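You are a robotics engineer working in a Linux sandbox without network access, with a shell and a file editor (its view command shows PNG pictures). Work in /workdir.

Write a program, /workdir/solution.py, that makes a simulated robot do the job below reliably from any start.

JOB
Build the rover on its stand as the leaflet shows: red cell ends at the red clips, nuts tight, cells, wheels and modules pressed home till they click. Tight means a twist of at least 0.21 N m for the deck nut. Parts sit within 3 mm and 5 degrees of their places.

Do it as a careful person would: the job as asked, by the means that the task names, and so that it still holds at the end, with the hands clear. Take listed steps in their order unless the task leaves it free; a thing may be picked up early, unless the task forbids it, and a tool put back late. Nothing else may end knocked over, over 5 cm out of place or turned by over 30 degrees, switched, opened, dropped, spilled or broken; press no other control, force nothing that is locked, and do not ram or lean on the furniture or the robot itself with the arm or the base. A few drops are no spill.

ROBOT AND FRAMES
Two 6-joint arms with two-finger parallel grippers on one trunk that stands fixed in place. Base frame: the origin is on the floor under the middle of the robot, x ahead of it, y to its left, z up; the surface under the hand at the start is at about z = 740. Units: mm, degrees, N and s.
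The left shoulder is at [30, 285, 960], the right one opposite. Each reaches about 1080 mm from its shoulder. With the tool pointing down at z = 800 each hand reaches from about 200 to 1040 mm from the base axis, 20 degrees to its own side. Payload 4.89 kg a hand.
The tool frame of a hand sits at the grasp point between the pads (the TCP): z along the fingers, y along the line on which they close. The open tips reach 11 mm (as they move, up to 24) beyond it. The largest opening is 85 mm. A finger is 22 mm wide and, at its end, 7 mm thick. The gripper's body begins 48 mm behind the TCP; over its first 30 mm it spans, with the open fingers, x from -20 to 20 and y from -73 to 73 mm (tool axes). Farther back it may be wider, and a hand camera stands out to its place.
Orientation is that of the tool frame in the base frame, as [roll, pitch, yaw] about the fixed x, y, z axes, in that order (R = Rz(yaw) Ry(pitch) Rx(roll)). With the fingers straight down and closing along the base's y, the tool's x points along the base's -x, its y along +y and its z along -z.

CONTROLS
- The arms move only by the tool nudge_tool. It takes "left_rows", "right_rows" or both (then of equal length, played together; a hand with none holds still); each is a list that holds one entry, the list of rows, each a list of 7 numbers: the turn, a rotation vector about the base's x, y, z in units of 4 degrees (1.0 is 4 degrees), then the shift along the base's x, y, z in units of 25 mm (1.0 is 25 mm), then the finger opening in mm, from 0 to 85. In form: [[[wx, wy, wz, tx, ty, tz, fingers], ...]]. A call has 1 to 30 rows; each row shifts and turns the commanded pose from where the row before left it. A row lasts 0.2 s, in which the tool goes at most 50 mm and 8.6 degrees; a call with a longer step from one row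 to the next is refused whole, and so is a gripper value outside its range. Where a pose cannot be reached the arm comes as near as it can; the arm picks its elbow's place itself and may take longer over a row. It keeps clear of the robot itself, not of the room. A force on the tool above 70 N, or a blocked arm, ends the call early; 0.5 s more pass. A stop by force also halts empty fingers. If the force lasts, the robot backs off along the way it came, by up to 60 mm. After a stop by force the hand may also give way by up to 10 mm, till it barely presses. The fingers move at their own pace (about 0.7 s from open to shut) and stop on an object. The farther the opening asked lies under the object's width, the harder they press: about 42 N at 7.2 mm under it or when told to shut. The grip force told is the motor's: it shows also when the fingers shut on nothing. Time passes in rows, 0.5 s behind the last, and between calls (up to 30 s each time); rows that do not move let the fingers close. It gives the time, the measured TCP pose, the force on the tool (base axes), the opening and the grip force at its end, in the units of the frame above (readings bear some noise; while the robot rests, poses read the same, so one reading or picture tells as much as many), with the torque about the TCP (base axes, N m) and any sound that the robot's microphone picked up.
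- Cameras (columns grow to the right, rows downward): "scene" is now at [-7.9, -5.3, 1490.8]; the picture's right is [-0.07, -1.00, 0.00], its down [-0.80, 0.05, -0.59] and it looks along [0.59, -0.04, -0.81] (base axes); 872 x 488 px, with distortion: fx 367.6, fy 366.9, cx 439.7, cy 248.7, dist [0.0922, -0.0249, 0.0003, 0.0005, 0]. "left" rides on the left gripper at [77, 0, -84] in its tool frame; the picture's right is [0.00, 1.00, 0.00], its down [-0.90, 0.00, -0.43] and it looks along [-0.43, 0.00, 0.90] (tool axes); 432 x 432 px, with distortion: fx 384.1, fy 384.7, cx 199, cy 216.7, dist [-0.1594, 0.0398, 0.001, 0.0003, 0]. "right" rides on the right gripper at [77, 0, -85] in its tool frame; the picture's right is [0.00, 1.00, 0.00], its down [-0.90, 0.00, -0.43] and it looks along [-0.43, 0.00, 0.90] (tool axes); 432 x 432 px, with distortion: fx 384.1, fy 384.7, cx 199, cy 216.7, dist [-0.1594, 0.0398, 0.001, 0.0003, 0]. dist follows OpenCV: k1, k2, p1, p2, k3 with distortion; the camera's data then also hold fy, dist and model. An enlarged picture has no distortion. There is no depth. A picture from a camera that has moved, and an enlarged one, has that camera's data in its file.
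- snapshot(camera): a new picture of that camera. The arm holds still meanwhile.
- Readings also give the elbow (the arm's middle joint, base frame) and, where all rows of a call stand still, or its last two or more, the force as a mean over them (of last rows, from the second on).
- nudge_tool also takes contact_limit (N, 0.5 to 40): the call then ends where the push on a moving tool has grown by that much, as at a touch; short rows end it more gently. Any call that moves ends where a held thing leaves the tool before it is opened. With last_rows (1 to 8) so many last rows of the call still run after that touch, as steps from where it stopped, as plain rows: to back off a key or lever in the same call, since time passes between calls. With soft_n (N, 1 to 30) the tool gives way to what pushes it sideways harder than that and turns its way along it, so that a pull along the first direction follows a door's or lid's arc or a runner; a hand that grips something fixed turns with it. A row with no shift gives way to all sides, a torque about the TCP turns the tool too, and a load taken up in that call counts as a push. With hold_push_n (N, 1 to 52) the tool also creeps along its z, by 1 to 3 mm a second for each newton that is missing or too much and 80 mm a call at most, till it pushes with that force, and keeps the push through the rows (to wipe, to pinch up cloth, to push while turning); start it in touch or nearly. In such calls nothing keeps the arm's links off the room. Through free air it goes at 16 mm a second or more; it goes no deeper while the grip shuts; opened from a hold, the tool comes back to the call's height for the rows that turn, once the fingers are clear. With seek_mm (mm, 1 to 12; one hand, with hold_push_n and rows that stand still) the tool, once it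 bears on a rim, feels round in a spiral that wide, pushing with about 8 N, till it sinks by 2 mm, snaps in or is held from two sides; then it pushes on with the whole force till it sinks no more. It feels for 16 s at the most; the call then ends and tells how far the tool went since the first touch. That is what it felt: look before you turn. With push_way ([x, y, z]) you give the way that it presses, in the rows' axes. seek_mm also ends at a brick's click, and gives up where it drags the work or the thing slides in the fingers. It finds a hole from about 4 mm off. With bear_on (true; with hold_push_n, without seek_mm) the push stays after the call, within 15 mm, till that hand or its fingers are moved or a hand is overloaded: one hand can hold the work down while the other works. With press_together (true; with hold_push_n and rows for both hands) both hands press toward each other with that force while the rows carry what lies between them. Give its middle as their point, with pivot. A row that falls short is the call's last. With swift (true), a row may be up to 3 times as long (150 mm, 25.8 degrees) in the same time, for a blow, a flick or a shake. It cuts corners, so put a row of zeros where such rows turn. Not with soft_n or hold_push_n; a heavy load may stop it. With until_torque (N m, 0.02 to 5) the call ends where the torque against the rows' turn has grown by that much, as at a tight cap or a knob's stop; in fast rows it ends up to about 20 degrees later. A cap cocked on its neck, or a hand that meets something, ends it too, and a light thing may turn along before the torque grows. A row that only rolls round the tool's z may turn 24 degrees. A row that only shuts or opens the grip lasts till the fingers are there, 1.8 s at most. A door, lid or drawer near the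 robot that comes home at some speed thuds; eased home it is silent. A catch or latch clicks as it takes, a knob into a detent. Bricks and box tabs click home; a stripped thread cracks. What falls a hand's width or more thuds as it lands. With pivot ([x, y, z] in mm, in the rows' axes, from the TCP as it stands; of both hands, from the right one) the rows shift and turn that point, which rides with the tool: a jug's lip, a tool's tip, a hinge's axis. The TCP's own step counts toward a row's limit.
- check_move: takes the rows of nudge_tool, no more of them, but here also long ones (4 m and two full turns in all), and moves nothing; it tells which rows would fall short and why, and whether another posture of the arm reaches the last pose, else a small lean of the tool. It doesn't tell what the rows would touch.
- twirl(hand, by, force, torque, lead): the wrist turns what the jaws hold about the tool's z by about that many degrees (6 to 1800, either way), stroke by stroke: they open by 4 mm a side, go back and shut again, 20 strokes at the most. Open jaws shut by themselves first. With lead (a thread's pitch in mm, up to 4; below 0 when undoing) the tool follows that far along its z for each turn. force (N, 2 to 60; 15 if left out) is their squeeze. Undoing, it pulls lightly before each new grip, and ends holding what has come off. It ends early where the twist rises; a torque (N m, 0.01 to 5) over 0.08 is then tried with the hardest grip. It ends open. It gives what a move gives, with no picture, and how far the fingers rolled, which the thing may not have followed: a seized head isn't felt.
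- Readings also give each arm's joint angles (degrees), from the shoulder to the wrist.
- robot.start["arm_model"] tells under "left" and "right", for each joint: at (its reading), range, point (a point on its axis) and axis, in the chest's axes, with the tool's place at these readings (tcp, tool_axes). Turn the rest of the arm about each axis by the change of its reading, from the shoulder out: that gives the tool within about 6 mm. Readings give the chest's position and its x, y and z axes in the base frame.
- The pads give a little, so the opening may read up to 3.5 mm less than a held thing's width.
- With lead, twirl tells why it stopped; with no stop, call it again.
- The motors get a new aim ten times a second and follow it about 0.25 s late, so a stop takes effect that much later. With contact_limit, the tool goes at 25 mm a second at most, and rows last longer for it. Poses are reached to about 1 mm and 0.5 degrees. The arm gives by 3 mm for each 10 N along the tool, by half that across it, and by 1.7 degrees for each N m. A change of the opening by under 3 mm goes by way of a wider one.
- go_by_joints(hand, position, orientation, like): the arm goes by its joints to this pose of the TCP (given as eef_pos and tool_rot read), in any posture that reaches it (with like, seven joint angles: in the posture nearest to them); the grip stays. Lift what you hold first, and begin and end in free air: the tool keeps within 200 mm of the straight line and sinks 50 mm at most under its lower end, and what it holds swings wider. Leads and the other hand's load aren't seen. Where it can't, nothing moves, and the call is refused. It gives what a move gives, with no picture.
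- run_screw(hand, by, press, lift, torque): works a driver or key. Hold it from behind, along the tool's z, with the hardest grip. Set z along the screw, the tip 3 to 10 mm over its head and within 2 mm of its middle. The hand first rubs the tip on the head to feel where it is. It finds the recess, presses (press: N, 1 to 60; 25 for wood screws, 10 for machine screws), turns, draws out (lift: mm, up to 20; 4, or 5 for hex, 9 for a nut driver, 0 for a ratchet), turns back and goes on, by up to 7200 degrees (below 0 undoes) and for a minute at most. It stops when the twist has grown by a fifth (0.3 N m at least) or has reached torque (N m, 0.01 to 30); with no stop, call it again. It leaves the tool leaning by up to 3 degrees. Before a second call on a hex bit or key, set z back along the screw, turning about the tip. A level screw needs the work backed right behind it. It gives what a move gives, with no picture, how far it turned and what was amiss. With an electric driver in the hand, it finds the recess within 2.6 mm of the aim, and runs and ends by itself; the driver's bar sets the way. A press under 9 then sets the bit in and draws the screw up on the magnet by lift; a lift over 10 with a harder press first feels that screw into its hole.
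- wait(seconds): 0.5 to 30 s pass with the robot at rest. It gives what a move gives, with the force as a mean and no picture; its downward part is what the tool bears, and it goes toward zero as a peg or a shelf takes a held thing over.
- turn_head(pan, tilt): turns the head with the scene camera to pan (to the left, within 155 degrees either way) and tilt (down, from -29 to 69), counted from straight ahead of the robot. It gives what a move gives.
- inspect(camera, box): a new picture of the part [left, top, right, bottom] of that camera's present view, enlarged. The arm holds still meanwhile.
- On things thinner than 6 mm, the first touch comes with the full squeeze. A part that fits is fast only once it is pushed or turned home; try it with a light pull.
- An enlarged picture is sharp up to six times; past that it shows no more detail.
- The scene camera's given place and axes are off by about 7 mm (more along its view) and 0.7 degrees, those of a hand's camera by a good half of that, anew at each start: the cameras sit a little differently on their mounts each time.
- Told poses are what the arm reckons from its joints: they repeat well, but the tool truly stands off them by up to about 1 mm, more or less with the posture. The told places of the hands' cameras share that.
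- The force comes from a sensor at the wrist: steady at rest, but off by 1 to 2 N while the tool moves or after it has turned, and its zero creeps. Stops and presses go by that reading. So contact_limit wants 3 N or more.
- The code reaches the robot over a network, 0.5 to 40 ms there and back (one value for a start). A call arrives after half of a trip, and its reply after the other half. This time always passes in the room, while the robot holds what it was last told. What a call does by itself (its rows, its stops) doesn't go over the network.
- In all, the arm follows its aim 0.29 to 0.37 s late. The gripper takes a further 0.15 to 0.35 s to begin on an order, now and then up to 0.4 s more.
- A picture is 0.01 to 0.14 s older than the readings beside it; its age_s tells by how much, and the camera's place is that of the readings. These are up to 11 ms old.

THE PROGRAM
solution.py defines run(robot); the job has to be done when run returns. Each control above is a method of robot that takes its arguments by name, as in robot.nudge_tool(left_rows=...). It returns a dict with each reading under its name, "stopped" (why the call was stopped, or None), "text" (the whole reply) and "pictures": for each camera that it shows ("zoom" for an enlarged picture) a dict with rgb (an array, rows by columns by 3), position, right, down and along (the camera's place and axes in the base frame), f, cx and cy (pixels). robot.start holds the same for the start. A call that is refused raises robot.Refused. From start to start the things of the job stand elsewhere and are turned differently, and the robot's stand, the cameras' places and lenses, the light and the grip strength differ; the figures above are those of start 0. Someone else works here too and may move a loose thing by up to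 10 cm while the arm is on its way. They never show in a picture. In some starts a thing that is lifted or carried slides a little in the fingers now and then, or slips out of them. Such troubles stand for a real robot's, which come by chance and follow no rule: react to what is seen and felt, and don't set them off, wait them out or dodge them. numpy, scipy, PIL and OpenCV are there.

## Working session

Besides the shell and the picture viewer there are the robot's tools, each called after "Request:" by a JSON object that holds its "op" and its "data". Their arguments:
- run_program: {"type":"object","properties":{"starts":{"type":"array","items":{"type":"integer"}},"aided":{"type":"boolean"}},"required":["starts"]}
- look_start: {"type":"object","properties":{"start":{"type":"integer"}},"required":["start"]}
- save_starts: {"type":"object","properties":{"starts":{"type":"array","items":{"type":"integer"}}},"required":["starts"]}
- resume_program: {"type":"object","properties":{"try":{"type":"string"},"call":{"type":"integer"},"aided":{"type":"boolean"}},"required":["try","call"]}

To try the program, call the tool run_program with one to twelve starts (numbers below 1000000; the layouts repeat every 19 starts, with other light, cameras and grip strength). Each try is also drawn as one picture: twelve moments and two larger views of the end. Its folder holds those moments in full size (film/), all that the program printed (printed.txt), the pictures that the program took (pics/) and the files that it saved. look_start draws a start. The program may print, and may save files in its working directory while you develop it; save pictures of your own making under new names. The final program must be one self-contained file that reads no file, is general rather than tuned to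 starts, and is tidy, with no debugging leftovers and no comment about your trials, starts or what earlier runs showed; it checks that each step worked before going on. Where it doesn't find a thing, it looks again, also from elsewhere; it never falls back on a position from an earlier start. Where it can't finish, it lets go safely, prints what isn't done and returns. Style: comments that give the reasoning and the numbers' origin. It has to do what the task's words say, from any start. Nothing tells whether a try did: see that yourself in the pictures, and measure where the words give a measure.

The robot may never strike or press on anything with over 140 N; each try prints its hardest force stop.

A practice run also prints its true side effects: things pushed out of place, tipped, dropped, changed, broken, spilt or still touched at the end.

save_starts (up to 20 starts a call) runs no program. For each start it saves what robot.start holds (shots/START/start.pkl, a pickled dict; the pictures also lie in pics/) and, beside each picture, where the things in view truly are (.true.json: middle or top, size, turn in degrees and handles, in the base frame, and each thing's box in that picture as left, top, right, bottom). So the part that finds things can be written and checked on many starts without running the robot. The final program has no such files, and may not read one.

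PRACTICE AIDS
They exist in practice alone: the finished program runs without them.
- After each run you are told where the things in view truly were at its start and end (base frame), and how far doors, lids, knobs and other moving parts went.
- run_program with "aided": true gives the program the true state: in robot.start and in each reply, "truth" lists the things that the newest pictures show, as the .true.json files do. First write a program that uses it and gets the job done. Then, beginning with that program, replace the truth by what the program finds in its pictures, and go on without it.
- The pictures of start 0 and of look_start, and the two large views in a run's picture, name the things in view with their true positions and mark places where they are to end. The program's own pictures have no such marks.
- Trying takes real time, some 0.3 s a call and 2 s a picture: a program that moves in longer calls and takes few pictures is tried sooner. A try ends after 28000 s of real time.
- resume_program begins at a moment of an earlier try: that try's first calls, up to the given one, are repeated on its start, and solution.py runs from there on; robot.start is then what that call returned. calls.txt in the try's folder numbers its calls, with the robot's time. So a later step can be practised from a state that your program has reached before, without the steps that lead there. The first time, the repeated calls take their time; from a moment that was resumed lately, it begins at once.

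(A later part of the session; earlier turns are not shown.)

View /workdir/tmp/v.png

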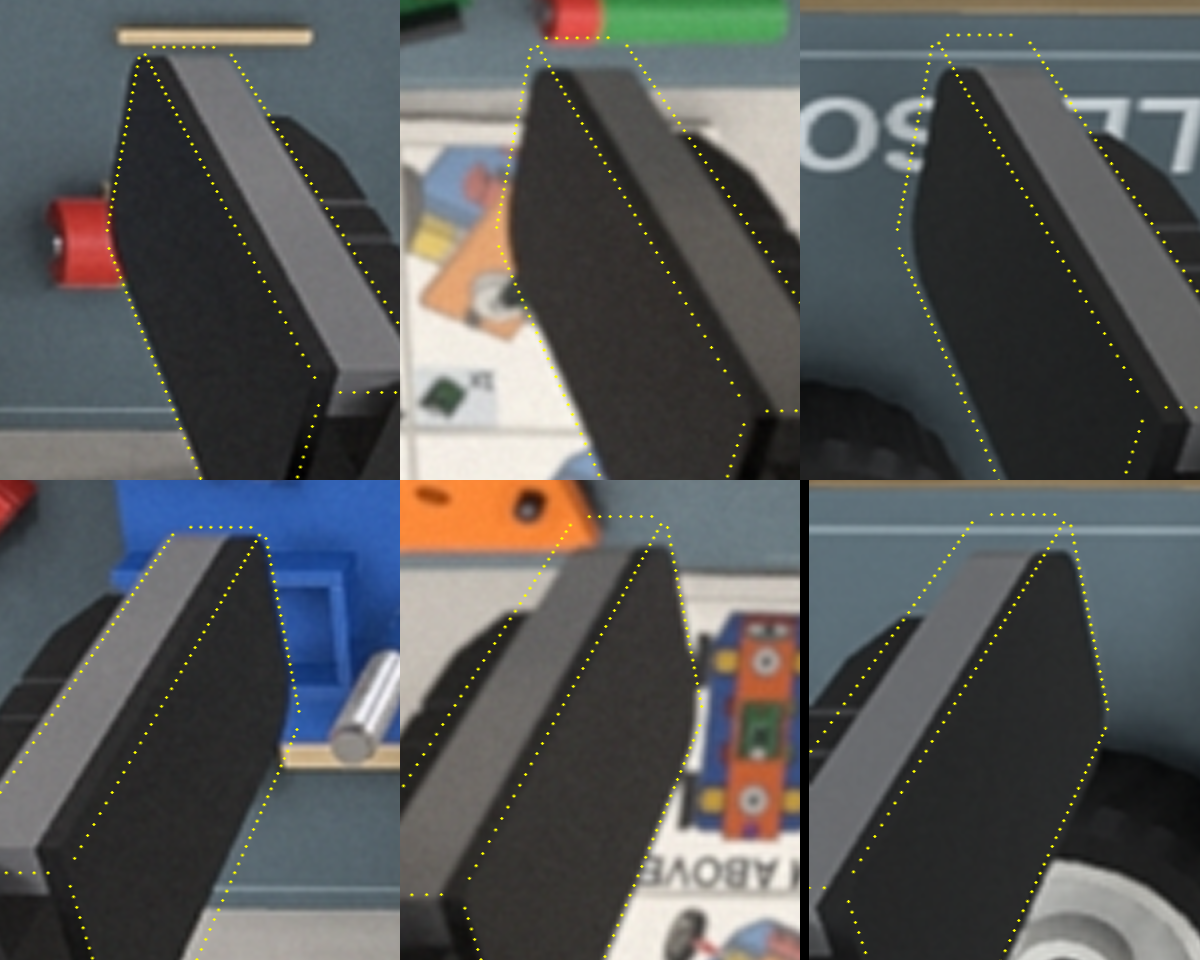

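```bash
cd /workdir && wc -l src/*.py && cat src/00_head.py src/10_models.py
```

```text
   205 src/00_head.py
   148 src/10_models.py
   358 src/20_vision.py
   234 src/30_bench.py
   198 src/40_arm.py
   210 src/50_plan.py
   551 src/60_build.py
  1904 total
"""Build the rover on its stand, step by step as the leaflet shows.

Every part is modelled as a few boxes and cylinders.  The same models serve to find a part in a
picture, to measure how it sits in the fingers, to choose a grasp that hits nothing and to check
that it is home.  Lengths are in mm, angles in degrees, forces in N; poses are 4 x 4 matrices.
"""
import copy
import functools
import itertools

import cv2
import numpy as np
from scipy import fft
from scipy.spatial.transform import Rotation


# ---------------------------------------------------------------------------------- geometry

EX, EY, EZ = np.eye(3)


def unit(v):
    return v / np.maximum(np.linalg.norm(v, axis=-1, keepdims=True), 1e-12)


def turn(vector):
    """The rotation matrix of a rotation vector in degrees."""
    return cv2.Rodrigues(np.radians(np.asarray(vector, float)))[0]


def turn_vector(rotation):
    return Rotation.from_matrix(rotation).as_rotvec(degrees=True)


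def angle_between(a, b):
    return float(np.degrees(np.arctan2(np.linalg.norm(np.cross(a, b)), np.dot(a, b))))


def swing(a, b):
    """The shortest rotation that takes direction a to direction b."""
    return turn(unit(np.cross(a, b)) * angle_between(a, b))


def frame(place=(0, 0, 0), rotation=np.eye(3)):
    pose = np.eye(4)
    pose[:3, :3], pose[:3, 3] = rotation, place
    return pose


def inverse(pose):
    return frame(-pose[:3, :3].T @ pose[:3, 3], pose[:3, :3].T)


def apply(pose, points):
    points = np.asarray(points, float)
    return (pose[:3, :3] @ points.reshape(-1, 3).T + pose[:3, 3:]).T.reshape(points.shape)


def shifted(pose, shift):
    return frame(pose[:3, 3] + shift, pose[:3, :3])


def twisted(pose, twist):
    """The pose turned about its own origin and shifted; twist = (turn, shift) in its own axes."""
    return pose @ frame(twist[3:], turn(twist[:3]))


def twist_between(a, b):
    step = inverse(a) @ b
    return np.r_[turn_vector(step[:3, :3]), step[:3, 3]]


def ramp(x, low, high):
    """0 at low, 1 at high, straight in between (high may be the smaller one)."""
    return np.clip((x - low) / (high - low), 0, 1)


# Paints.  METAL mirrors its surroundings and a HOLE shows what lies behind, so neither has a
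# colour of its own; HAND marks the gripper, which only hides things.
(BLUE, RED, ORANGE, YELLOW, GREEN, TEAL, PURPLE, BLACK, WHITE, WOOD,
 METAL, HOLE, HAND, NOTHING) = range(14)


BOX_EDGES = [(axis, np.insert(signs, axis, 0)) for axis in range(3) for signs in itertools.product((-1, 1), (-1, 1))]


class Solid:
    """A union of painted boxes and cylinders (a cylinder's axis is its own z)."""

    def __init__(self, poses, halves, rounds, paints):
        self.poses, self.halves = np.array(poses, float), np.array(halves, float)
        self.rounds, self.paints = np.array(rounds, bool), np.array(paints, int)

    def __add__(self, other):
        if not isinstance(other, Solid):                # the zero of an empty sum
            return self
        return Solid(*(np.concatenate([a, b]) for a, b in zip(self.columns(), other.columns())))

    __radd__ = __add__

    def __len__(self):
        return len(self.paints)

    def columns(self):
        return self.poses, self.halves, self.rounds, self.paints

    def at(self, pose):
        return Solid(pose @ self.poses, self.halves, self.rounds, self.paints)

    def only(self, keep):
        return Solid(*(column[keep] for column in self.columns()))

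    def local(self, vectors):
        """These vectors in each piece's own axes: an array of pieces x 3 x vectors."""
        axes = self.poses[:, :3, :3].transpose(0, 2, 1).reshape(-1, 3)
        return (np.float32(axes) @ np.float32(vectors).T).reshape(len(self), 3, len(vectors))

    def centres(self, origin):
        """Where each piece lies as seen from the origin, in its own axes."""
        return np.float32(self.poses[:, :3, :3].transpose(0, 2, 1) @ (self.poses[:, :3, 3] - origin)[..., None])

    def distances(self, points):
        """Signed distance of each point (columns) from each piece (rows)."""
        local, r = self.local(points) - self.centres(0), self.rounds
        local[r, 0] = np.sqrt(local[r, 0] ** 2 + local[r, 1] ** 2)
        out = np.abs(local) - np.float32(self.halves)[..., None]
        out[r, 1] = -1e3
        return np.sqrt((np.maximum(out, 0) ** 2).sum(1)) + np.minimum(out.max(1), 0)

    def near(self, point, reach):
        return self.only(self.distances(np.array([point], float))[:, 0] < reach)

    def cast(self, eye, rays):
        """For each unit ray from the eye: how far it gets, and the piece it hits (-1: none)."""
        centre, way, r = self.centres(eye), self.local(rays), self.rounds
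        way[np.abs(way) < 1e-7] = 1e-7
        halves = np.float32(self.halves)[..., None]
        middle, half = centre / way, halves / np.abs(way)       # where it is between each pair of faces
        (cx, cy), (wx, wy) = centre[r, :2].transpose(1, 0, 2), way[r, :2].transpose(1, 0, 2)
        square = wx * wx + wy * wy
        chord = (halves[r, 0] ** 2 - (cx * wy - cy * wx) ** 2 / square) / square
        middle[r, 0] = middle[r, 1] = (cx * wx + cy * wy) / square
        half[r, 0] = half[r, 1] = np.sign(chord) * np.sqrt(np.abs(chord))
        enter, leave = (middle - half).max(1), (middle + half).min(1)
        enter[(enter >= leave) | (enter < 0)] = np.inf
        depth = enter.min(0)
        return depth, np.where(np.isfinite(depth), (enter == depth).argmax(0), -1)

    def edges(self, eye, gap):
        """Points a gap apart on all edges and outlines, their tangents and their pieces."""
        found = []
        for k, (pose, half, is_round, _) in enumerate(zip(*self.columns())):
            lines = []
            if is_round:
                angles = np.linspace(0, 2 * np.pi, max(12, int(2 * np.pi * half[0] / gap)), False)
                ring = np.stack([np.cos(angles), np.sin(angles), 0 * angles], 1)
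                view = apply(inverse(pose), eye)
                for end in (-1, 1) if half[2] > 0.2 else (1,):
                    found.append((pose, k, ring * half[0] + EZ * end * half[2], ring[:, [1, 0, 2]] * (-1, 1, 0)))
                if np.hypot(*view[:2]) > half[0]:
                    for side in (-1, 1):
                        a = np.arctan2(view[1], view[0]) + side * np.arccos(half[0] / np.hypot(*view[:2]))
                        lines.append((2, half[0] * np.array([np.cos(a), np.sin(a), 0])))
            else:
                lines = [(axis, half * signs) for axis, signs in BOX_EDGES]
            for axis, middle in lines:
                length = 2 * half[axis] - 1.4           # corners are rounded, so stay off them
                if length > 0:
                    count = int(length / gap) + 1
                    along = (np.arange(count) + 0.5 - count / 2) * length / count
                    way = np.tile(np.eye(3)[axis], (count, 1))
                    found.append((pose, k, middle + along[:, None] * way, way))
        return (np.concatenate([apply(pose, p) for pose, _, p, _ in found]),
                np.concatenate([t @ pose[:3, :3].T for pose, _, _, t in found]),
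                np.concatenate([np.full(len(p), k) for _, k, p, _ in found]))

    def skin(self, gap):
        """Points about a gap apart all over the surface."""
        found = []
        for pose, half, is_round, _ in zip(*self.columns()):
            grid = np.stack(np.meshgrid(*(np.linspace(-1, 1, int(2 * h / gap) + 2) for h in half)), -1)
            grid = grid[np.abs(grid).max(-1) == 1]
            if is_round:
                grid[:, :2] = unit(grid[:, :2]) * np.abs(grid[:, :2]).max(1, keepdims=True)
            found.append(apply(pose, grid * half))
        points = np.concatenate(found)
        return points[self.distances(points).min(0) > -0.5]


def box(x, y, z, paint):
    """A box from its three ranges; a single number stands for a range about zero."""
    low, high = np.array([(-r, r) if np.isscalar(r) else sorted(r) for r in (x, y, z)], float).T
    return Solid([frame((low + high) / 2)], [(high - low) / 2], [False], [paint])


def rod(start, end, radius, paint):
    start, end = np.array(start, float), np.array(end, float)
    way = unit(end - start)
    rotation = swing(EZ, way if way[2] >= 0 else -way)
    return Solid([frame((start + end) / 2, rotation)],
                 [(radius, radius, np.linalg.norm(end - start) / 2)], [True], [paint])


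def post(z, radius, paint, x=0, y=0):
    return rod((x, y, z[0]), (x, y, z[1]), radius, paint)


# ------------------------------------------------------------------------------------ the kit
# All sizes were measured on the kit itself.  The rover's frame has its origin on top of the
# chassis plate, midway between the studs, with x to the rear and y to the left.  A part's own
# frame has the rover's axes once it is fitted.

MAT_Z, TABLE_Z = -31, -41
PLATE_HEIGHT = 740 - TABLE_Z        # first guess, from the table's height; a touch settles it
STUD_X, CELL_X, POCKET_Y = 66, 22, 31.3
STUD_TOP, DECK_Z, DECK_TOP = 44, 20, 26


def chassis_model():
    model = (box((-84, 95), 55, (-5, 0), BLUE) + box((-115, -84), 39.5, (-5, 0), BLUE)
             + box((-108.2, -102.2), 12, (0, 6.3), BLACK))
    for a, b in itertools.product((-1, 1), (-1, 1)):
        if a > 0:                                       # the nose's slanted sides
            model += box(17, (0, -b * 13), (-5, 0), BLUE).at(frame((-99.3, b * 47.4, 0), turn(EZ * b * 26)))
        model += box((a * CELL_X - 8.8, a * CELL_X + 8.8), (b * 33.4, b * 37), (0, 12.5), RED if b < 0 else BLACK)
        pocket = box(10.4, (-21.2, -18.4), (0, 6), BLUE) + box(10.4, (18.4, 21.2), (0, 6), BLUE)
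        for c in (-1, 1):
            model += box((a * CELL_X + c * 9.6, a * CELL_X + c * 12.4), (b * 20.1, b * 25.9), (0, 8.5), BLACK)
            pocket += box((c * 10.4, c * 13.2), 21.2, (0, 9), BLUE)
        model += pocket.at(frame((a * STUD_X, b * POCKET_Y, 0)))
    for x in (-STUD_X, STUD_X):
        model += post((0, 20.5), 4, BLUE, x) + post((20.5, STUD_TOP - 1), 4, WHITE, x)
    return model


CHASSIS = chassis_model()
STAND = (box((-121, 101), 30, (MAT_Z, -5), WOOD) + box(20, 61.5, (MAT_Z, -5), WOOD)
         + box((-121, -115.5), 30, (-5, -1), WOOD) + box((95.5, 101), 30, (-5, -1), WOOD)
         + box(20, (55.5, 61.5), (-5, -1), WOOD) + box(20, (-61.5, -55.5), (-5, -1), WOOD))
# The mat is a loose board that carries the stand, and wooden strips for the cells and the deck.
# Walls and a shelf close in the table behind and at both ends.
MAT = box((-200, 160), 430, (TABLE_Z, MAT_Z), NOTHING)
FLOOR = (box(900, 1200, (TABLE_Z - 30, TABLE_Z), NOTHING) + MAT + box((500, 900), 1200, 2000, NOTHING)
         + sum(box(900, (side * 740, side * 1200), 2000, NOTHING) for side in (1, -1))
         + sum(box((x - 1.5, x + 1.5), (160, 200), (MAT_Z, MAT_Z + 3), WOOD) for x in (41, 59, 96, 114))
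         + sum(box((68, 132), (y - 4, y + 4), (MAT_Z, MAT_Z + 8), WOOD) for y in (-235, -305)))
# The leaflet is an A3 board that leans back; its frame's origin is the middle of its foot.
LEAFLET = box((0, 5), 211, (0, 300), WHITE)
LEAFLET_LEAN, LEAFLET_COLUMNS, LEAFLET_ROWS = 30, (-202, -101, 0, 101, 202), (5, 95, 184.5, 272.5)


def spins(axis, count):
    return [frame(rotation=turn(axis * 360 * k / count)) for k in range(count)]


def both_ends(z, radius, paint):
    return post((z - 0.02, z), radius, paint) + post((-z, 0.02 - z), radius, paint)


class Kind:
    """One kind of part.

    key is the paint that gives it away.  ups are its axes that may point up as it lies, the
    usual one first.  axis is the one it is round about, if any, and twins are the turns that
    leave it unchanged.  Each grip is (point, closing direction, width, and the most and the least
    that the fingertips may reach past the point), the best grip first.
    """

    def __init__(self, name, count, solid, key, ups, grips, axis=None, twins=(np.eye(4),)):
        self.name, self.count, self.solid, self.key = name, count, solid, key
        self.ups, self.grips, self.axis, self.twins = ups, grips, axis, np.array(twins)
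        self.paints = np.unique(np.where(solid.paints == METAL, WHITE, solid.paints))
        self.ends_differ = len(twins) < 48
        self.skin = solid.skin(3)
        self.middle = (self.skin.min(0) + self.skin.max(0)) / 2
        self.radius = np.linalg.norm(self.skin - self.middle, axis=1).max()

    def resting(self, up, yaw, spot):
        """The pose with that axis up, its middle over the spot and its lowest point level with it."""
        rotation = turn(EZ * yaw) @ (swing(up, EZ) if up[2] > -1 else turn(EX * 180))
        middle = rotation @ self.middle
        return frame(spot - np.array([middle[0], middle[1], (self.skin @ rotation[2]).min()]), rotation)


FLIPS = spins(EX, 2)
SPACER = Kind('spacer', 2, post((-9.95, 9.95), 8, WHITE) + both_ends(10, 4.4, HOLE), WHITE, (EZ, EX),
              [((0, 0, 5), EY, 16, 6, 3), ((0, 0, 0), EY, 16, 6, 2), ((0, 0, 0), EZ, 20, 6, 3)], EZ,
              [s @ f for f in FLIPS for s in spins(EZ, 24)])
NUT = Kind('nut', 2, post((-6.9, 6.9), 13.8, METAL) + both_ends(6.95, 13.8, WHITE) + both_ends(7, 4.35, HOLE),
           WHITE, (EZ, EX), [((0, 0, 2), EY, 28, 4, 0)], EZ, [s @ f for f in FLIPS for s in spins(EZ, 24)])
WHEEL = Kind('wheel', 4, post((-7, 7), 27.7, BLACK) + post((-7.9, 7.9), 24, BLACK)
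             + both_ends(7.95, 20.3, WHITE) + both_ends(8, 3.2, HOLE), BLACK, (EZ, EX),
             [((0, 0, 0), EY, 56, 6, 0)], EZ, [s @ f for f in FLIPS for s in spins(EZ, 24)])
CELL = Kind('cell', 2, rod((0, -20, 0), (0, 32.2, 0), 9, GREEN) + rod((0, -32.2, 0), (0, -20, 0), 9, RED),
            GREEN, (EZ,), [((0, y, 0), EX, 18, 6, 3) for y in (0, 7, -7, 20, -20)] + [((0, 0, 0), EY, 65, 6, 0)], EY, spins(EY, 24))
MOTOR = Kind('motor', 4, box(10, (-3, 18), 10, YELLOW) + box(9.5, (-18, -3), 9.5, METAL)
             + rod((0, 18, 0), (0, 39, 0), 2.9, METAL), YELLOW, (EZ, EY),
             [((0, 2, 4), EX, 20, 7, 2)], twins=spins(EY, 4))
LINE = Kind('line sensor', 1, box(7.5, 28, (0, 10.7), RED)
            + sum(box((-8.4, -3), (y - 3, y + 3), (2.5, 11.4), BLACK) for y in (-20, 0, 20)),
            RED, (EZ, EX, -EX, -EZ), [((0, 0, 6), EY, 56, 3, 0)] + [((0, y, 6), EX, 16, 3, 0) for y in (0, 18, -18)])
DECK = Kind('deck', 1, box(103, 27, (0, 5.6), ORANGE) + box((-97, -91), 9, (5.6, 12.2), BLACK)
            + box(16, 2.9, (5.6, 12.2), BLACK) + post((5.6, 12.2), 4, BLACK, 94)
            + sum(post((5.6, 5.65), 4.5, HOLE, x) for x in (-STUD_X, STUD_X)), ORANGE, (EZ,),
            [((x, 0, 3), EY, 54, 6, 1) for x in (0, 30, -30, 60, -60)])
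BOARD = Kind('controller', 1, box(27.8, 21.8, (11, 13.5), GREEN) + box(21, 13, (0, 11), BLACK)
             + box(24, (16.2, 21.8), (13.5, 21), BLACK) + box(24, (-21.8, -16.2), (13.5, 21), BLACK)
             + box((-4, 12), 8, (13.5, 16), BLACK) + box((17.2, 28), 6.9, (13.5, 20), METAL)
             + box((17.2, 28), 6.9, (20, 20.05), WHITE) + post((13.5, 17.5), 3.5, RED, -17.8),
             GREEN, (EZ, -EZ, EY, -EY), [((0, 0, 15), EY, 44, 8, 2), ((0, 0, 13), EX, 56, 6, 2)])
SONAR = Kind('sonar', 1, box((1, 5), 22.8, (11.5, 33.8), TEAL) + box(7.3, 15.9, (0, 10.7), BLACK)
             + sum(rod((-7.8, y, 23), (1, y, 23), 7.8, METAL) + rod((-7.85, y, 23), (-7.8, y, 23), 6.7, BLACK)
                   for y in (-13, 13)),
             TEAL, (EZ, -EX, EX), [((3, 0, 23), EY, 46, 8, 2), ((-1.4, 0, 23), EX, 13, 6, 2)])
BEACON = Kind('beacon', 1, post((0, 7.4), 7.8, BLACK) + post((7.4, 22), 8, PURPLE) + post((22, 24.3), 7.2, PURPLE)
              + post((24.3, 25.6), 5, PURPLE), PURPLE, (EZ, EX), [((0, 0, 14), EY, 16, 8, 2), ((0, 0, 12.8), EZ, 26, 6, 3)],
              EZ, spins(EZ, 24))
PLATE = Kind('chassis', 1, CHASSIS, BLUE, (EZ,), [])
# Parts with a telling colour come first: once found, they can't be taken for a plain one.
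KINDS = (DECK, MOTOR, CELL, BOARD, LINE, SONAR, BEACON, WHEEL, NUT, SPACER)


def fingertip(width):
    """How far the tips reach past the TCP: they swing on 57.5 mm links, 11 mm when wide open."""
    return np.sqrt(57.5 ** 2 - (width / 2 - 5.7) ** 2) - 33.2


def fingers(width):
    """The two fingers in the tool's frame; the first two pieces are their pads."""
    half, tip = width / 2, fingertip(width)

    def link(a, b, across):
        a, b = np.array([0, *a]), np.array([0, *b])
        return box(across, 6, np.linalg.norm(b - a) / 2 + 3, HAND).at(frame((a + b) / 2, swing(EZ, b - a)))

    pad = box(11, (half, half + 7.5), (tip - 37.5, tip), HAND)
    back = box(8.5, (half + 7.5, half + 13), (tip - 40, tip - 6), HAND)
    links = (link((half + 8, tip - 42), (half + 25, tip - 51), 14)
             + link((half + 25, tip - 51), (64 + width / 20, -72 - width / 7), 14)
             + link((half + 7, tip - 45), (13, -77), 19.5))
    return sum(piece + piece.at(frame(rotation=turn(EZ * 180))) for piece in (pad, back, links))


# The gripper's body, the wrist, the camera and the plug opposite it.
PALM = (box(18, 22, (-92, -50), HAND) + box(20, 42, (-92, -68), HAND) + post((-140, -88), 38, HAND)
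        + post((-290, -140), 45, HAND) + box((30, 98), 17, (-125, -79), HAND) + box((-56, -30), 19, (-127, -78), HAND))


@functools.lru_cache(None)
def hand_model(width):
    """The whole hand at that opening, as a solid and as points on its surface."""
    solid = fingers(width)
    return solid + PALM, np.concatenate([solid.only(slice(2)).skin(3.7), solid.only(slice(2, None)).skin(7), PALM.skin(16)])
```

```bash
cd /workdir && cat src/20_vision.py
```

```text
# ------------------------------------------------------------------------------------ vision

MAT_COLOUR = np.array([0.80, 0.92, 1.0])        # the mat's slate blue in neutral light
# Hue, its tolerance and the saturation from which each coloured paint counts.  Sheen pales
# a paint to about half of its saturation; the mat's stays under 0.35.
HUES = {BLUE: (218, 16, 0.40), RED: (358, 12, 0.38), ORANGE: (25, 9, 0.45), YELLOW: (52, 11, 0.40),
        GREEN: (135, 22, 0.28), TEAL: (179, 12, 0.40), PURPLE: (274, 22, 0.28), WOOD: (39, 10, 0.18)}


class View:
    """An undistorted picture with its camera, white-balanced and scaled by the mat's brightness."""

    def __init__(self, picture, mount=np.eye(4), gains=np.ones(3), hands=None):
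        axes = np.array([picture['right'], picture['down'], picture['along']]).T
        self.told = frame(picture['position'], Rotation.from_matrix(axes).as_matrix())
        self.pose = self.told @ mount
        self.f, self.centre = picture['f'], np.array([picture['cx'], picture['cy']])
        self.raw, self.hands = picture['rgb'], hands
        self.size = np.array(self.raw.shape[1::-1])
        self.over_mat, self.glare = np.ones(self.raw.shape[:2], np.float32), False
        self.balance(gains)

    def balance(self, gains):
        self.image = cv2.GaussianBlur(self.raw.astype(np.float32), (0, 0), 0.7) * np.float32(gains / 255)
        self.hsv = cv2.cvtColor(self.image, cv2.COLOR_RGB2HSV)
        self.maps = {}
        hue, saturation, value = self.hsv.transpose(2, 0, 1)
        mat = (np.abs(hue - 203) < 25) & (saturation > 0.1) & (saturation < 0.33) & (value > 0.25)
        self.level = float(np.percentile(value[mat], 60)) if mat.mean() > 0.04 else 0.52

    def lenient(self, light=1.0):
        """The same view for a part that is known to be there and gets that share of the light.

        A flat face that mirrors a lamp loses its colour; a search can't allow for that, a measurement can.
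        """
        view = copy.copy(self)
        view.level, view.maps, view.glare = light * self.level, {}, True
        return view

    @property
    def eye(self):
        return self.pose[:3, 3]

    def project(self, points):
        local = apply(inverse(self.pose), points)
        return local[..., :2] / np.maximum(local[..., 2:], 1) * self.f + self.centre

    def rays(self, pixels):
        plane = (np.asarray(pixels, float) - self.centre) / self.f
        return unit(np.concatenate([plane, np.ones_like(plane[..., :1])], -1)) @ self.pose[:3, :3].T

    def on_level(self, pixels, z):
        rays = self.rays(pixels)
        return self.eye + rays * ((z - self.eye[2]) / np.minimum(rays[..., 2:], -1e-3))

    def inside(self, pixels, margin=0):
        within = (pixels >= margin) & (pixels <= self.size - 1 - margin)
        return within[..., 0] & within[..., 1]

    def scale(self, point):
        """Pixels per mm at that point."""
        return self.f / max(apply(inverse(self.pose), point)[2], 1)

    def fineness(self):
        """Pixels per mm on the mat, in the middle of the picture."""
        return max(0.5, self.scale(self.on_level(self.size / 2, PLATE_HEIGHT + MAT_Z)))

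    def set_mat(self, mat):
        """Note which pixels have the mat behind them, and not the table, which is nearly white."""
        coarse = np.stack(np.meshgrid(*(np.arange(1, n, 3) for n in self.size)), -1)
        local = apply(inverse(mat.poses[0]), self.on_level(coarse, mat.poses[0, 2, 3] + mat.halves[0, 2]))
        within = (np.abs(local[..., :2]) < mat.halves[0, :2] - 2).all(-1)
        self.over_mat = cv2.resize(np.float32(within), tuple(map(int, self.size)))

    def telling(self, paint):
        """For each pixel, 1 if finding that paint there means something: on the table, white has to stand out."""
        if paint != WHITE or self.over_mat.min() == 1:
            return np.ones_like(self.over_mat)
        return np.maximum(self.over_mat, self.oddness())

    def oddness(self):
        """How unlike each pixel is to all that lie 22 mm from it: 1 on a small thing, 0 along an edge."""
        if NOTHING not in self.maps:
            value = cv2.GaussianBlur(self.hsv[..., 2], (0, 0), self.fineness())
            reach, least = int(22 * self.fineness()), np.inf
            padded = np.pad(value, reach, 'edge')
            for angle in np.radians(np.arange(0, 360, 6)):
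                row, column = (reach + round(reach * part) for part in (np.sin(angle), np.cos(angle)))
                least = np.minimum(least, np.abs(padded[row:, column:][:self.size[1], :self.size[0]] - value))
            self.maps[NOTHING] = np.float32(ramp(least / self.level, 0.01, 0.06))
        return self.maps[NOTHING]

    def likeness(self, paint):
        """For each pixel, from 0 to 1, how well it passes for that paint."""
        if paint not in self.maps:
            hue, saturation, value = self.hsv.transpose(2, 0, 1)
            bright = value / self.level
            if paint in HUES:
                middle, tolerance, pale = HUES[paint]
                off = np.abs((hue - middle + 180) % 360 - 180)
                like = (ramp(off, 1.7 * tolerance, tolerance) * ramp(saturation, pale - 0.08, pale + 0.06)
                        * ramp(bright, 0.15, 0.3))
            elif paint == BLACK:
                chroma = saturation * bright
                like = ramp(bright, 0.95, 0.6) * np.maximum(ramp(chroma, 0.2, 0.1), ramp(bright, 0.65, 0.4))
            elif paint == WHITE:
                warm = np.abs(hue - 203) > 45                   # the mat is always bluish
                like = ramp(bright, 0.7, 1.0) * ramp(saturation, np.where(warm, 0.26, 0.17), np.where(warm, 0.16, 0.09))
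            elif paint == HOLE:                                 # darker than what lies within 5 mm
                size = 2 * int(5 * self.fineness()) + 1
                like = ramp(value / np.maximum(cv2.dilate(value, np.ones((size, size))), 0.01), 0.9, 0.65)
            else:
                like = np.full_like(hue, 0.5)
            self.maps[paint] = like.astype(np.float32)
        return self.maps[paint]

    def passing(self, paint):
        """Like likeness, but in a lenient view the paint may also be paled to a tint or a grey."""
        if not self.glare or paint >= WHITE:
            return self.likeness(paint)
        if (paint, WHITE) not in self.maps:
            hue, saturation, value = self.hsv.transpose(2, 0, 1)
            like = 0.45 * ramp(saturation, 0.14, 0.09)
            if paint in HUES:
                middle, tolerance, _ = HUES[paint]
                off = np.abs((hue - middle + 180) % 360 - 180)
                like = np.maximum(like, 0.9 * ramp(off, 1.7 * tolerance, tolerance) * ramp(saturation, 0.06, 0.16))
            self.maps[paint, WHITE] = np.float32(np.maximum(like * ramp(value / self.level, 0.5, 0.8), self.likeness(paint)))
        return self.maps[paint, WHITE]


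def sample(image, pixels):
    pixels = pixels.astype(np.float32)
    return cv2.remap(image, pixels[..., 0], pixels[..., 1], cv2.INTER_LINEAR, borderMode=cv2.BORDER_REPLICATE)


class Outline:
    """The colour borders that a solid should show in a view, and where the picture has them.

    shift is how far (pixels, along normals) each border really lies from where it is expected,
    weight how clear it is, and slope the change of shift per mm that its point moves.
    """

    def __init__(self, view, solid, reach, others=None):
        scale = view.scale(solid.poses[:, :3, 3].mean(0))
        points, tangents, pieces = solid.edges(view.eye, max(1.0, 4 / scale))
        pixels = view.project(points)
        along = unit(view.project(points + 0.1 * tangents) - pixels)
        normals = np.stack([-along[:, 1], along[:, 0]], 1)
        keep = view.inside(pixels, 3)
        scene = sum(s for s in (solid, others, view.hands) if s is not None)
        distance = np.linalg.norm(points - view.eye, axis=1)
        keep[keep] = scene.cast(view.eye, view.rays(pixels[keep]))[0] > distance[keep] - 0.6
        points, pixels, normals, along, pieces = (a[keep] for a in (points, pixels, normals, along, pieces))
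        hits = [scene.cast(view.eye, view.rays(pixels + side * 0.3 * scale * normals))[1] for side in (-1, 1)]
        paints = [np.where(hit < 0, NOTHING, scene.paints[hit]) for hit in hits]
        keep = (((hits[0] == pieces) | (hits[1] == pieces)) & (paints[0] != paints[1])
                & (np.minimum(*paints) < METAL))
        if view.hands is not None:                      # stay well off the fingers' outline
            for side in (-1, 1):
                beside = view.rays(pixels + side * (1.0 * scale + 2) * normals)
                keep &= view.hands.cast(view.eye, beside)[1] < 0
        self.points, self.pixels, self.normals, self.pieces = (a[keep] for a in (points, pixels, normals, pieces))
        self.paints, self.scale = [p[keep] for p in paints], scale
        self.slope = np.stack([((view.project(self.points + 0.1 * axis) - self.pixels) * self.normals).sum(1) / 0.1
                               for axis in np.eye(3)], 1)
        self.shift = self.weight = np.zeros(0)
        if keep.any():
            self.search(view, along[keep], max(2.5, reach * scale))

    def search(self, view, along, reach):
        side = 3                                        # the colours are read this many pixels off
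        steps = np.arange(-int(reach) - side - 1, int(reach) + side + 2)
        line = self.pixels[:, None] + steps[None, :, None] * self.normals[:, None]
        colours = sum(sample(view.image, line + k * along[:, None]) for k in (-1.3, 0, 1.3)) / 3
        strength = np.linalg.norm(np.gradient(colours, axis=1), axis=2) / view.level
        fits = np.ones_like(strength)
        for paint in np.unique(self.paints):
            if paint < METAL:
                passing = sample(view.passing(paint), line)
                like = sample(view.likeness(paint), line) * (0.3 + 0.7 * sample(view.telling(paint), line))
                for sign, paints in zip((-1, 1), self.paints):
                    own, across = np.roll(passing, -sign * side, 1), np.roll(like, sign * side, 1)
                    fits[paints == paint] *= ((0.08 + 0.92 * own) * (1 - 0.6 * across))[paints == paint]
        peak = (strength >= np.roll(strength, 1, 1)) & (strength > np.roll(strength, -1, 1)) & (np.abs(steps) <= reach)
        clear = peak * np.sqrt(fits) * strength / (strength + 0.06)
        best = (clear * np.exp(-0.7 * (steps / reach) ** 2)).argmax(1).clip(1, len(steps) - 2)
        rows = np.arange(len(best))
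        before, top, after = (strength[rows, best + k] for k in (-1, 0, 1))
        self.shift = steps[best] + np.clip(0.5 * (after - before) / np.maximum(2 * top - before - after, 1e-6), -1, 1)
        self.weight = clear[rows, best] * view.inside(self.pixels + self.shift[:, None] * self.normals, 2)

    def equations(self, pose, reach):
        """Weighted rows of "a twist of that pose moves each border to where it is seen"."""
        local, slope = apply(inverse(pose), self.points), self.slope @ pose[:3, :3]
        jacobian = np.hstack([np.radians(np.cross(local, slope)), slope])
        # Single borders are good to about 0.3 pixels or 0.1 mm, but neighbours err alike.
        error = 3 * np.hypot(0.3, 0.1 * self.scale)
        weight = self.weight / np.sqrt(1 + (self.shift / max(0.6, 0.4 * reach * self.scale)) ** 2) / error
        return jacobian * weight[:, None], self.shift * weight

    def agreement(self):
        """How much of the expected outline is there, from 0 to about 0.8."""
        return self.weight * np.exp(-0.5 * (self.shift / np.hypot(0.9, 0.3 * self.scale)) ** 2)


def fit(views, solid, pose, spread, reaches=(4, 2.5, 1.5, 1, 0.7), others=None):
    """Move a solid from a guessed pose onto its outline in the views; give the pose and the match.

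    spread is how far the guess may be off (turns, then shifts, in the pose's own axes) or a
    6 x 6 matrix that takes a twist to its size in such units.
    """
    guess, stiffness = pose, np.diag(1 / np.array(spread, float)) if np.ndim(spread) == 1 else spread
    for reach in reaches:
        outlines = [Outline(view, solid.at(pose), reach, others) for view in views]
        rows = [o.equations(pose, reach) for o in outlines] + [(stiffness, stiffness @ twist_between(pose, guess))]
        pose = twisted(pose, np.linalg.lstsq(*(np.concatenate(r) for r in zip(*rows)), rcond=None)[0])
    seen = np.concatenate([Outline(view, solid.at(pose), reaches[-1], others).agreement() for view in views])
    return pose, float(seen.sum() / (len(seen) + 5))


def patch(view, point, radius, fineness):
    """A square grid of pixels round a point, with so many to the mm."""
    count = int(radius * fineness)
    steps = np.arange(-count, count + 1) * view.scale(point) / fineness
    return view.project(point) + np.stack(np.meshgrid(steps, steps), -1)


def in_sight(view, pixels, distance, others):
    """Which of these pixels are in the picture, with nothing known nearer than that distance."""
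    free = view.inside(pixels)
    for solid in (others, view.hands):
        if solid is not None and len(solid):
            depth = solid.cast(view.eye, view.rays(pixels).reshape(-1, 3))[0].reshape(free.shape)
            free &= depth > distance
    return free


def drawn(view, solid, pixels):
    """The paint and the distance of the solid in each of these pixels."""
    rays = view.rays(pixels).reshape(-1, 3)
    depth, piece = solid.cast(view.eye, rays)
    paints = np.where(piece < 0, NOTHING, solid.paints[piece])
    metal = np.flatnonzero(paints == METAL)             # it looks white where it mirrors the ceiling
    paints[metal[solid.distances(view.eye + rays[metal] * depth[metal, None] + EZ).min(0) > 0.7]] = WHITE
    return paints.reshape(pixels.shape[:2]), depth.reshape(pixels.shape[:2])


def rim(paints, width):
    """A band of that many pixels round what is drawn, one pixel off it."""
    inside = np.uint8(paints != NOTHING)
    return cv2.dilate(inside, np.ones((2 * width + 3,) * 2)) > cv2.dilate(inside, np.ones((3, 3)))


def shown(view, kind, pose, others):
    """The share of a part at that pose that the view would show."""
    pixels = patch(view, apply(pose, kind.middle), kind.radius, 12 / kind.radius)
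    paints, depth = drawn(view, kind.solid.at(pose), pixels)
    return (in_sight(view, pixels, depth - 1, others) & (paints != NOTHING)).sum() / max(1, (paints != NOTHING).sum())


def colour_match(view, kind, pose, others):
    """From 0 to 1: each paint is where it should be, and the key paint ends where the part does."""
    middle = apply(pose, kind.middle)
    pixels = patch(view, middle, kind.radius + 5, min(1.5, 60 / kind.radius))
    paints, depth = drawn(view, kind.solid.at(pose), pixels)
    free = in_sight(view, pixels, np.where(paints == NOTHING, np.linalg.norm(middle - view.eye), depth - 1), others)
    due = np.array([(paints == p) & free for p in kind.paints])
    if due.sum() < 0.15 * (paints != NOTHING).sum():
        return 0.0
    met = due * np.array([sample(view.passing(p), pixels) for p in kind.paints])
    # A paint that shows where another should is as wrong as one that is missing.
    stray = ~due * (due - met).sum(0) * np.array([sample(view.likeness(p), pixels) for p in kind.paints])
    areas = (due + stray).sum((1, 2))
    shares = np.sqrt(areas)                             # small paints count for more than their area
    found = (met.sum((1, 2)) / np.maximum(areas, 1)) @ shares / shares.sum()
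    telling = sample(view.telling(kind.key), pixels)
    found *= ramp(telling[due.any(0)].mean(), -0.1, 0.3)    # only its lit third or so stands out from the table
    beyond = (sample(view.likeness(kind.key), pixels) * (0.3 + 0.7 * telling))[rim(paints, 3) & free]
    return float(found * (1 - (0.4 if kind.key == BLACK else 0.8) * beyond.sum() / (len(beyond) + 1)))


def guesses(view, kind, spot, slack, others):
    """Resting poses within slack of a spot on the floor that suit the colours best."""
    fineness = min(0.9, 28 / kind.radius)
    point = spot + EZ * min(kind.radius, 12)
    wide, narrow = (patch(view, point, kind.radius + 7 + extra, fineness) for extra in (slack, 0))
    free = in_sight(view, wide, np.linalg.norm(point - view.eye) + 10, others)
    blur = 0.3 * view.scale(point) / fineness
    size, places = (fft.next_fast_len(len(wide), True),) * 2, len(wide) - len(narrow) + 1
    telling = {p: sample(view.telling(p), wide) * free for p in kind.paints}
    seen = {p: sample(cv2.GaussianBlur(view.likeness(p), (0, 0), blur), wide) * telling[p] for p in kind.paints}
    shade = sample(cv2.GaussianBlur(view.hsv[..., 2], (0, 0), blur), wide) / view.level
    borders = ramp(np.hypot(*np.gradient(shade)), 0.01, 0.06) * free
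    # A paint counts for a pose where it is seen and against it where not.  The key paint counts
    # against it on the rim, and a change of shade for it on the borders between its paints.
    spectra = fft.rfft2(np.float32([2 * seen[p] - 0.8 * telling[p] for p in seen]
                                   + [-0.5 * seen[kind.key], borders - cv2.GaussianBlur(borders, (0, 0), 3)]), size)
    found, usual = [], 0
    for up in kind.ups:
        is_round = kind.axis is not None and abs(up @ kind.axis) > 0.5
        best = []
        for yaw in [0] if is_round else np.arange(0, 360, 6 if kind.radius > 60 else 15):
            pose = kind.resting(up, yaw, spot)
            paints = drawn(view, kind.solid.at(pose), narrow)[0]
            lines = cv2.morphologyEx(np.uint8(paints), cv2.MORPH_GRADIENT, cv2.getStructuringElement(cv2.MORPH_CROSS, (3, 3)))
            stencils = fft.rfft2(np.float32([paints == p for p in seen] + [rim(paints, 2), lines > 0]), size)
            score = fft.irfft2((spectra * stencils.conj()).sum(0), size)[:places, :places]
            row, column = np.array(np.unravel_index(score.argmax(), score.shape)) + len(narrow) // 2
            best.append((score.max(), yaw, shifted(pose, view.on_level(wide[row, column], point[2]) - point)))
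        first = max(best, key=lambda b: b[0])
        # A part that is nearly alike from both ends needs the opposite heading tried as well.
        back = [b for b in best if abs((b[1] - first[1]) % 360 - 180) < 40 and kind.ends_differ]
        found += [first] + ([max(back, key=lambda b: b[0])] if back else [])
        usual = usual or len(found)
    # The usual way up is always tried, and so are the three best of the others.
    found[usual:] = sorted(found[usual:], key=lambda b: -b[0])[:3]
    return [pose for top, _, pose in found if top > max(0, 0.6 * max(b[0] for b in found))]


def stiffness_of(pose, kind, spread):
    """The matrix for fit from a spread given in the axes that the pose is given in."""
    own = np.zeros((6, 6))
    own[:3, :3] = own[3:, 3:] = pose[:3, :3]
    stiffness = own / np.array(spread)[:, None]
    return stiffness if kind.axis is None else np.vstack([stiffness, np.r_[kind.axis, 0, 0, 0]])


def resting_spread(pose, kind, tilt, lift):
    """For a part that lies on something: tilt and lift say how firmly."""
    return stiffness_of(pose, kind, (tilt, tilt, 10, 6, 6, lift))


def settle(views, kind, pose, others, spread, reaches=(4, 2.5, 1.5, 1, 0.7)):
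    """Fit a part in the views; give its pose and a score that is about 0.3 to 0.7 if it is there."""
    pose, edges = fit(views, kind.solid, pose, spread, reaches, others)
    colours = [c for c in (colour_match(view, kind, pose, others) for view in views) if c > 0]
    return pose, edges * float(np.mean(colours or [0]))


def blobs(view, kind, others):
    """The pixels round which there is most of the kind's key paint, not counting known things."""
    shrink = 0.4 / view.fineness()
    like = view.likeness(kind.key) * view.telling(kind.key)
    if kind.key == WHITE:
        like = like + view.oddness() * (1 - view.over_mat)
    like = cv2.resize(like, None, None, shrink, shrink, cv2.INTER_AREA)
    pixels = (np.stack(np.meshgrid(*map(np.arange, like.shape[::-1])), -1) + 0.5) / shrink - 0.5
    some = like > 0.1
    if some.any() and others:                           # a part may have dropped on the plate or the deck
        behind = drawn(view, others + view.hands, pixels[some][None])[0][0]
        like[some] *= np.isin(behind, (NOTHING, BLUE, ORANGE)) & (behind != kind.key)
    size = 0.4 * min(0.5 * kind.radius, 22)
    peaks = cv2.GaussianBlur(like, (0, 0), size) - 0.8 * cv2.GaussianBlur(like, (0, 0), 3 * size)
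    top = (peaks == cv2.dilate(peaks, np.ones((2 * int(size) + 3,) * 2))) & (peaks > 0.025)
    return pixels[top][np.argsort(-peaks[top])]
```

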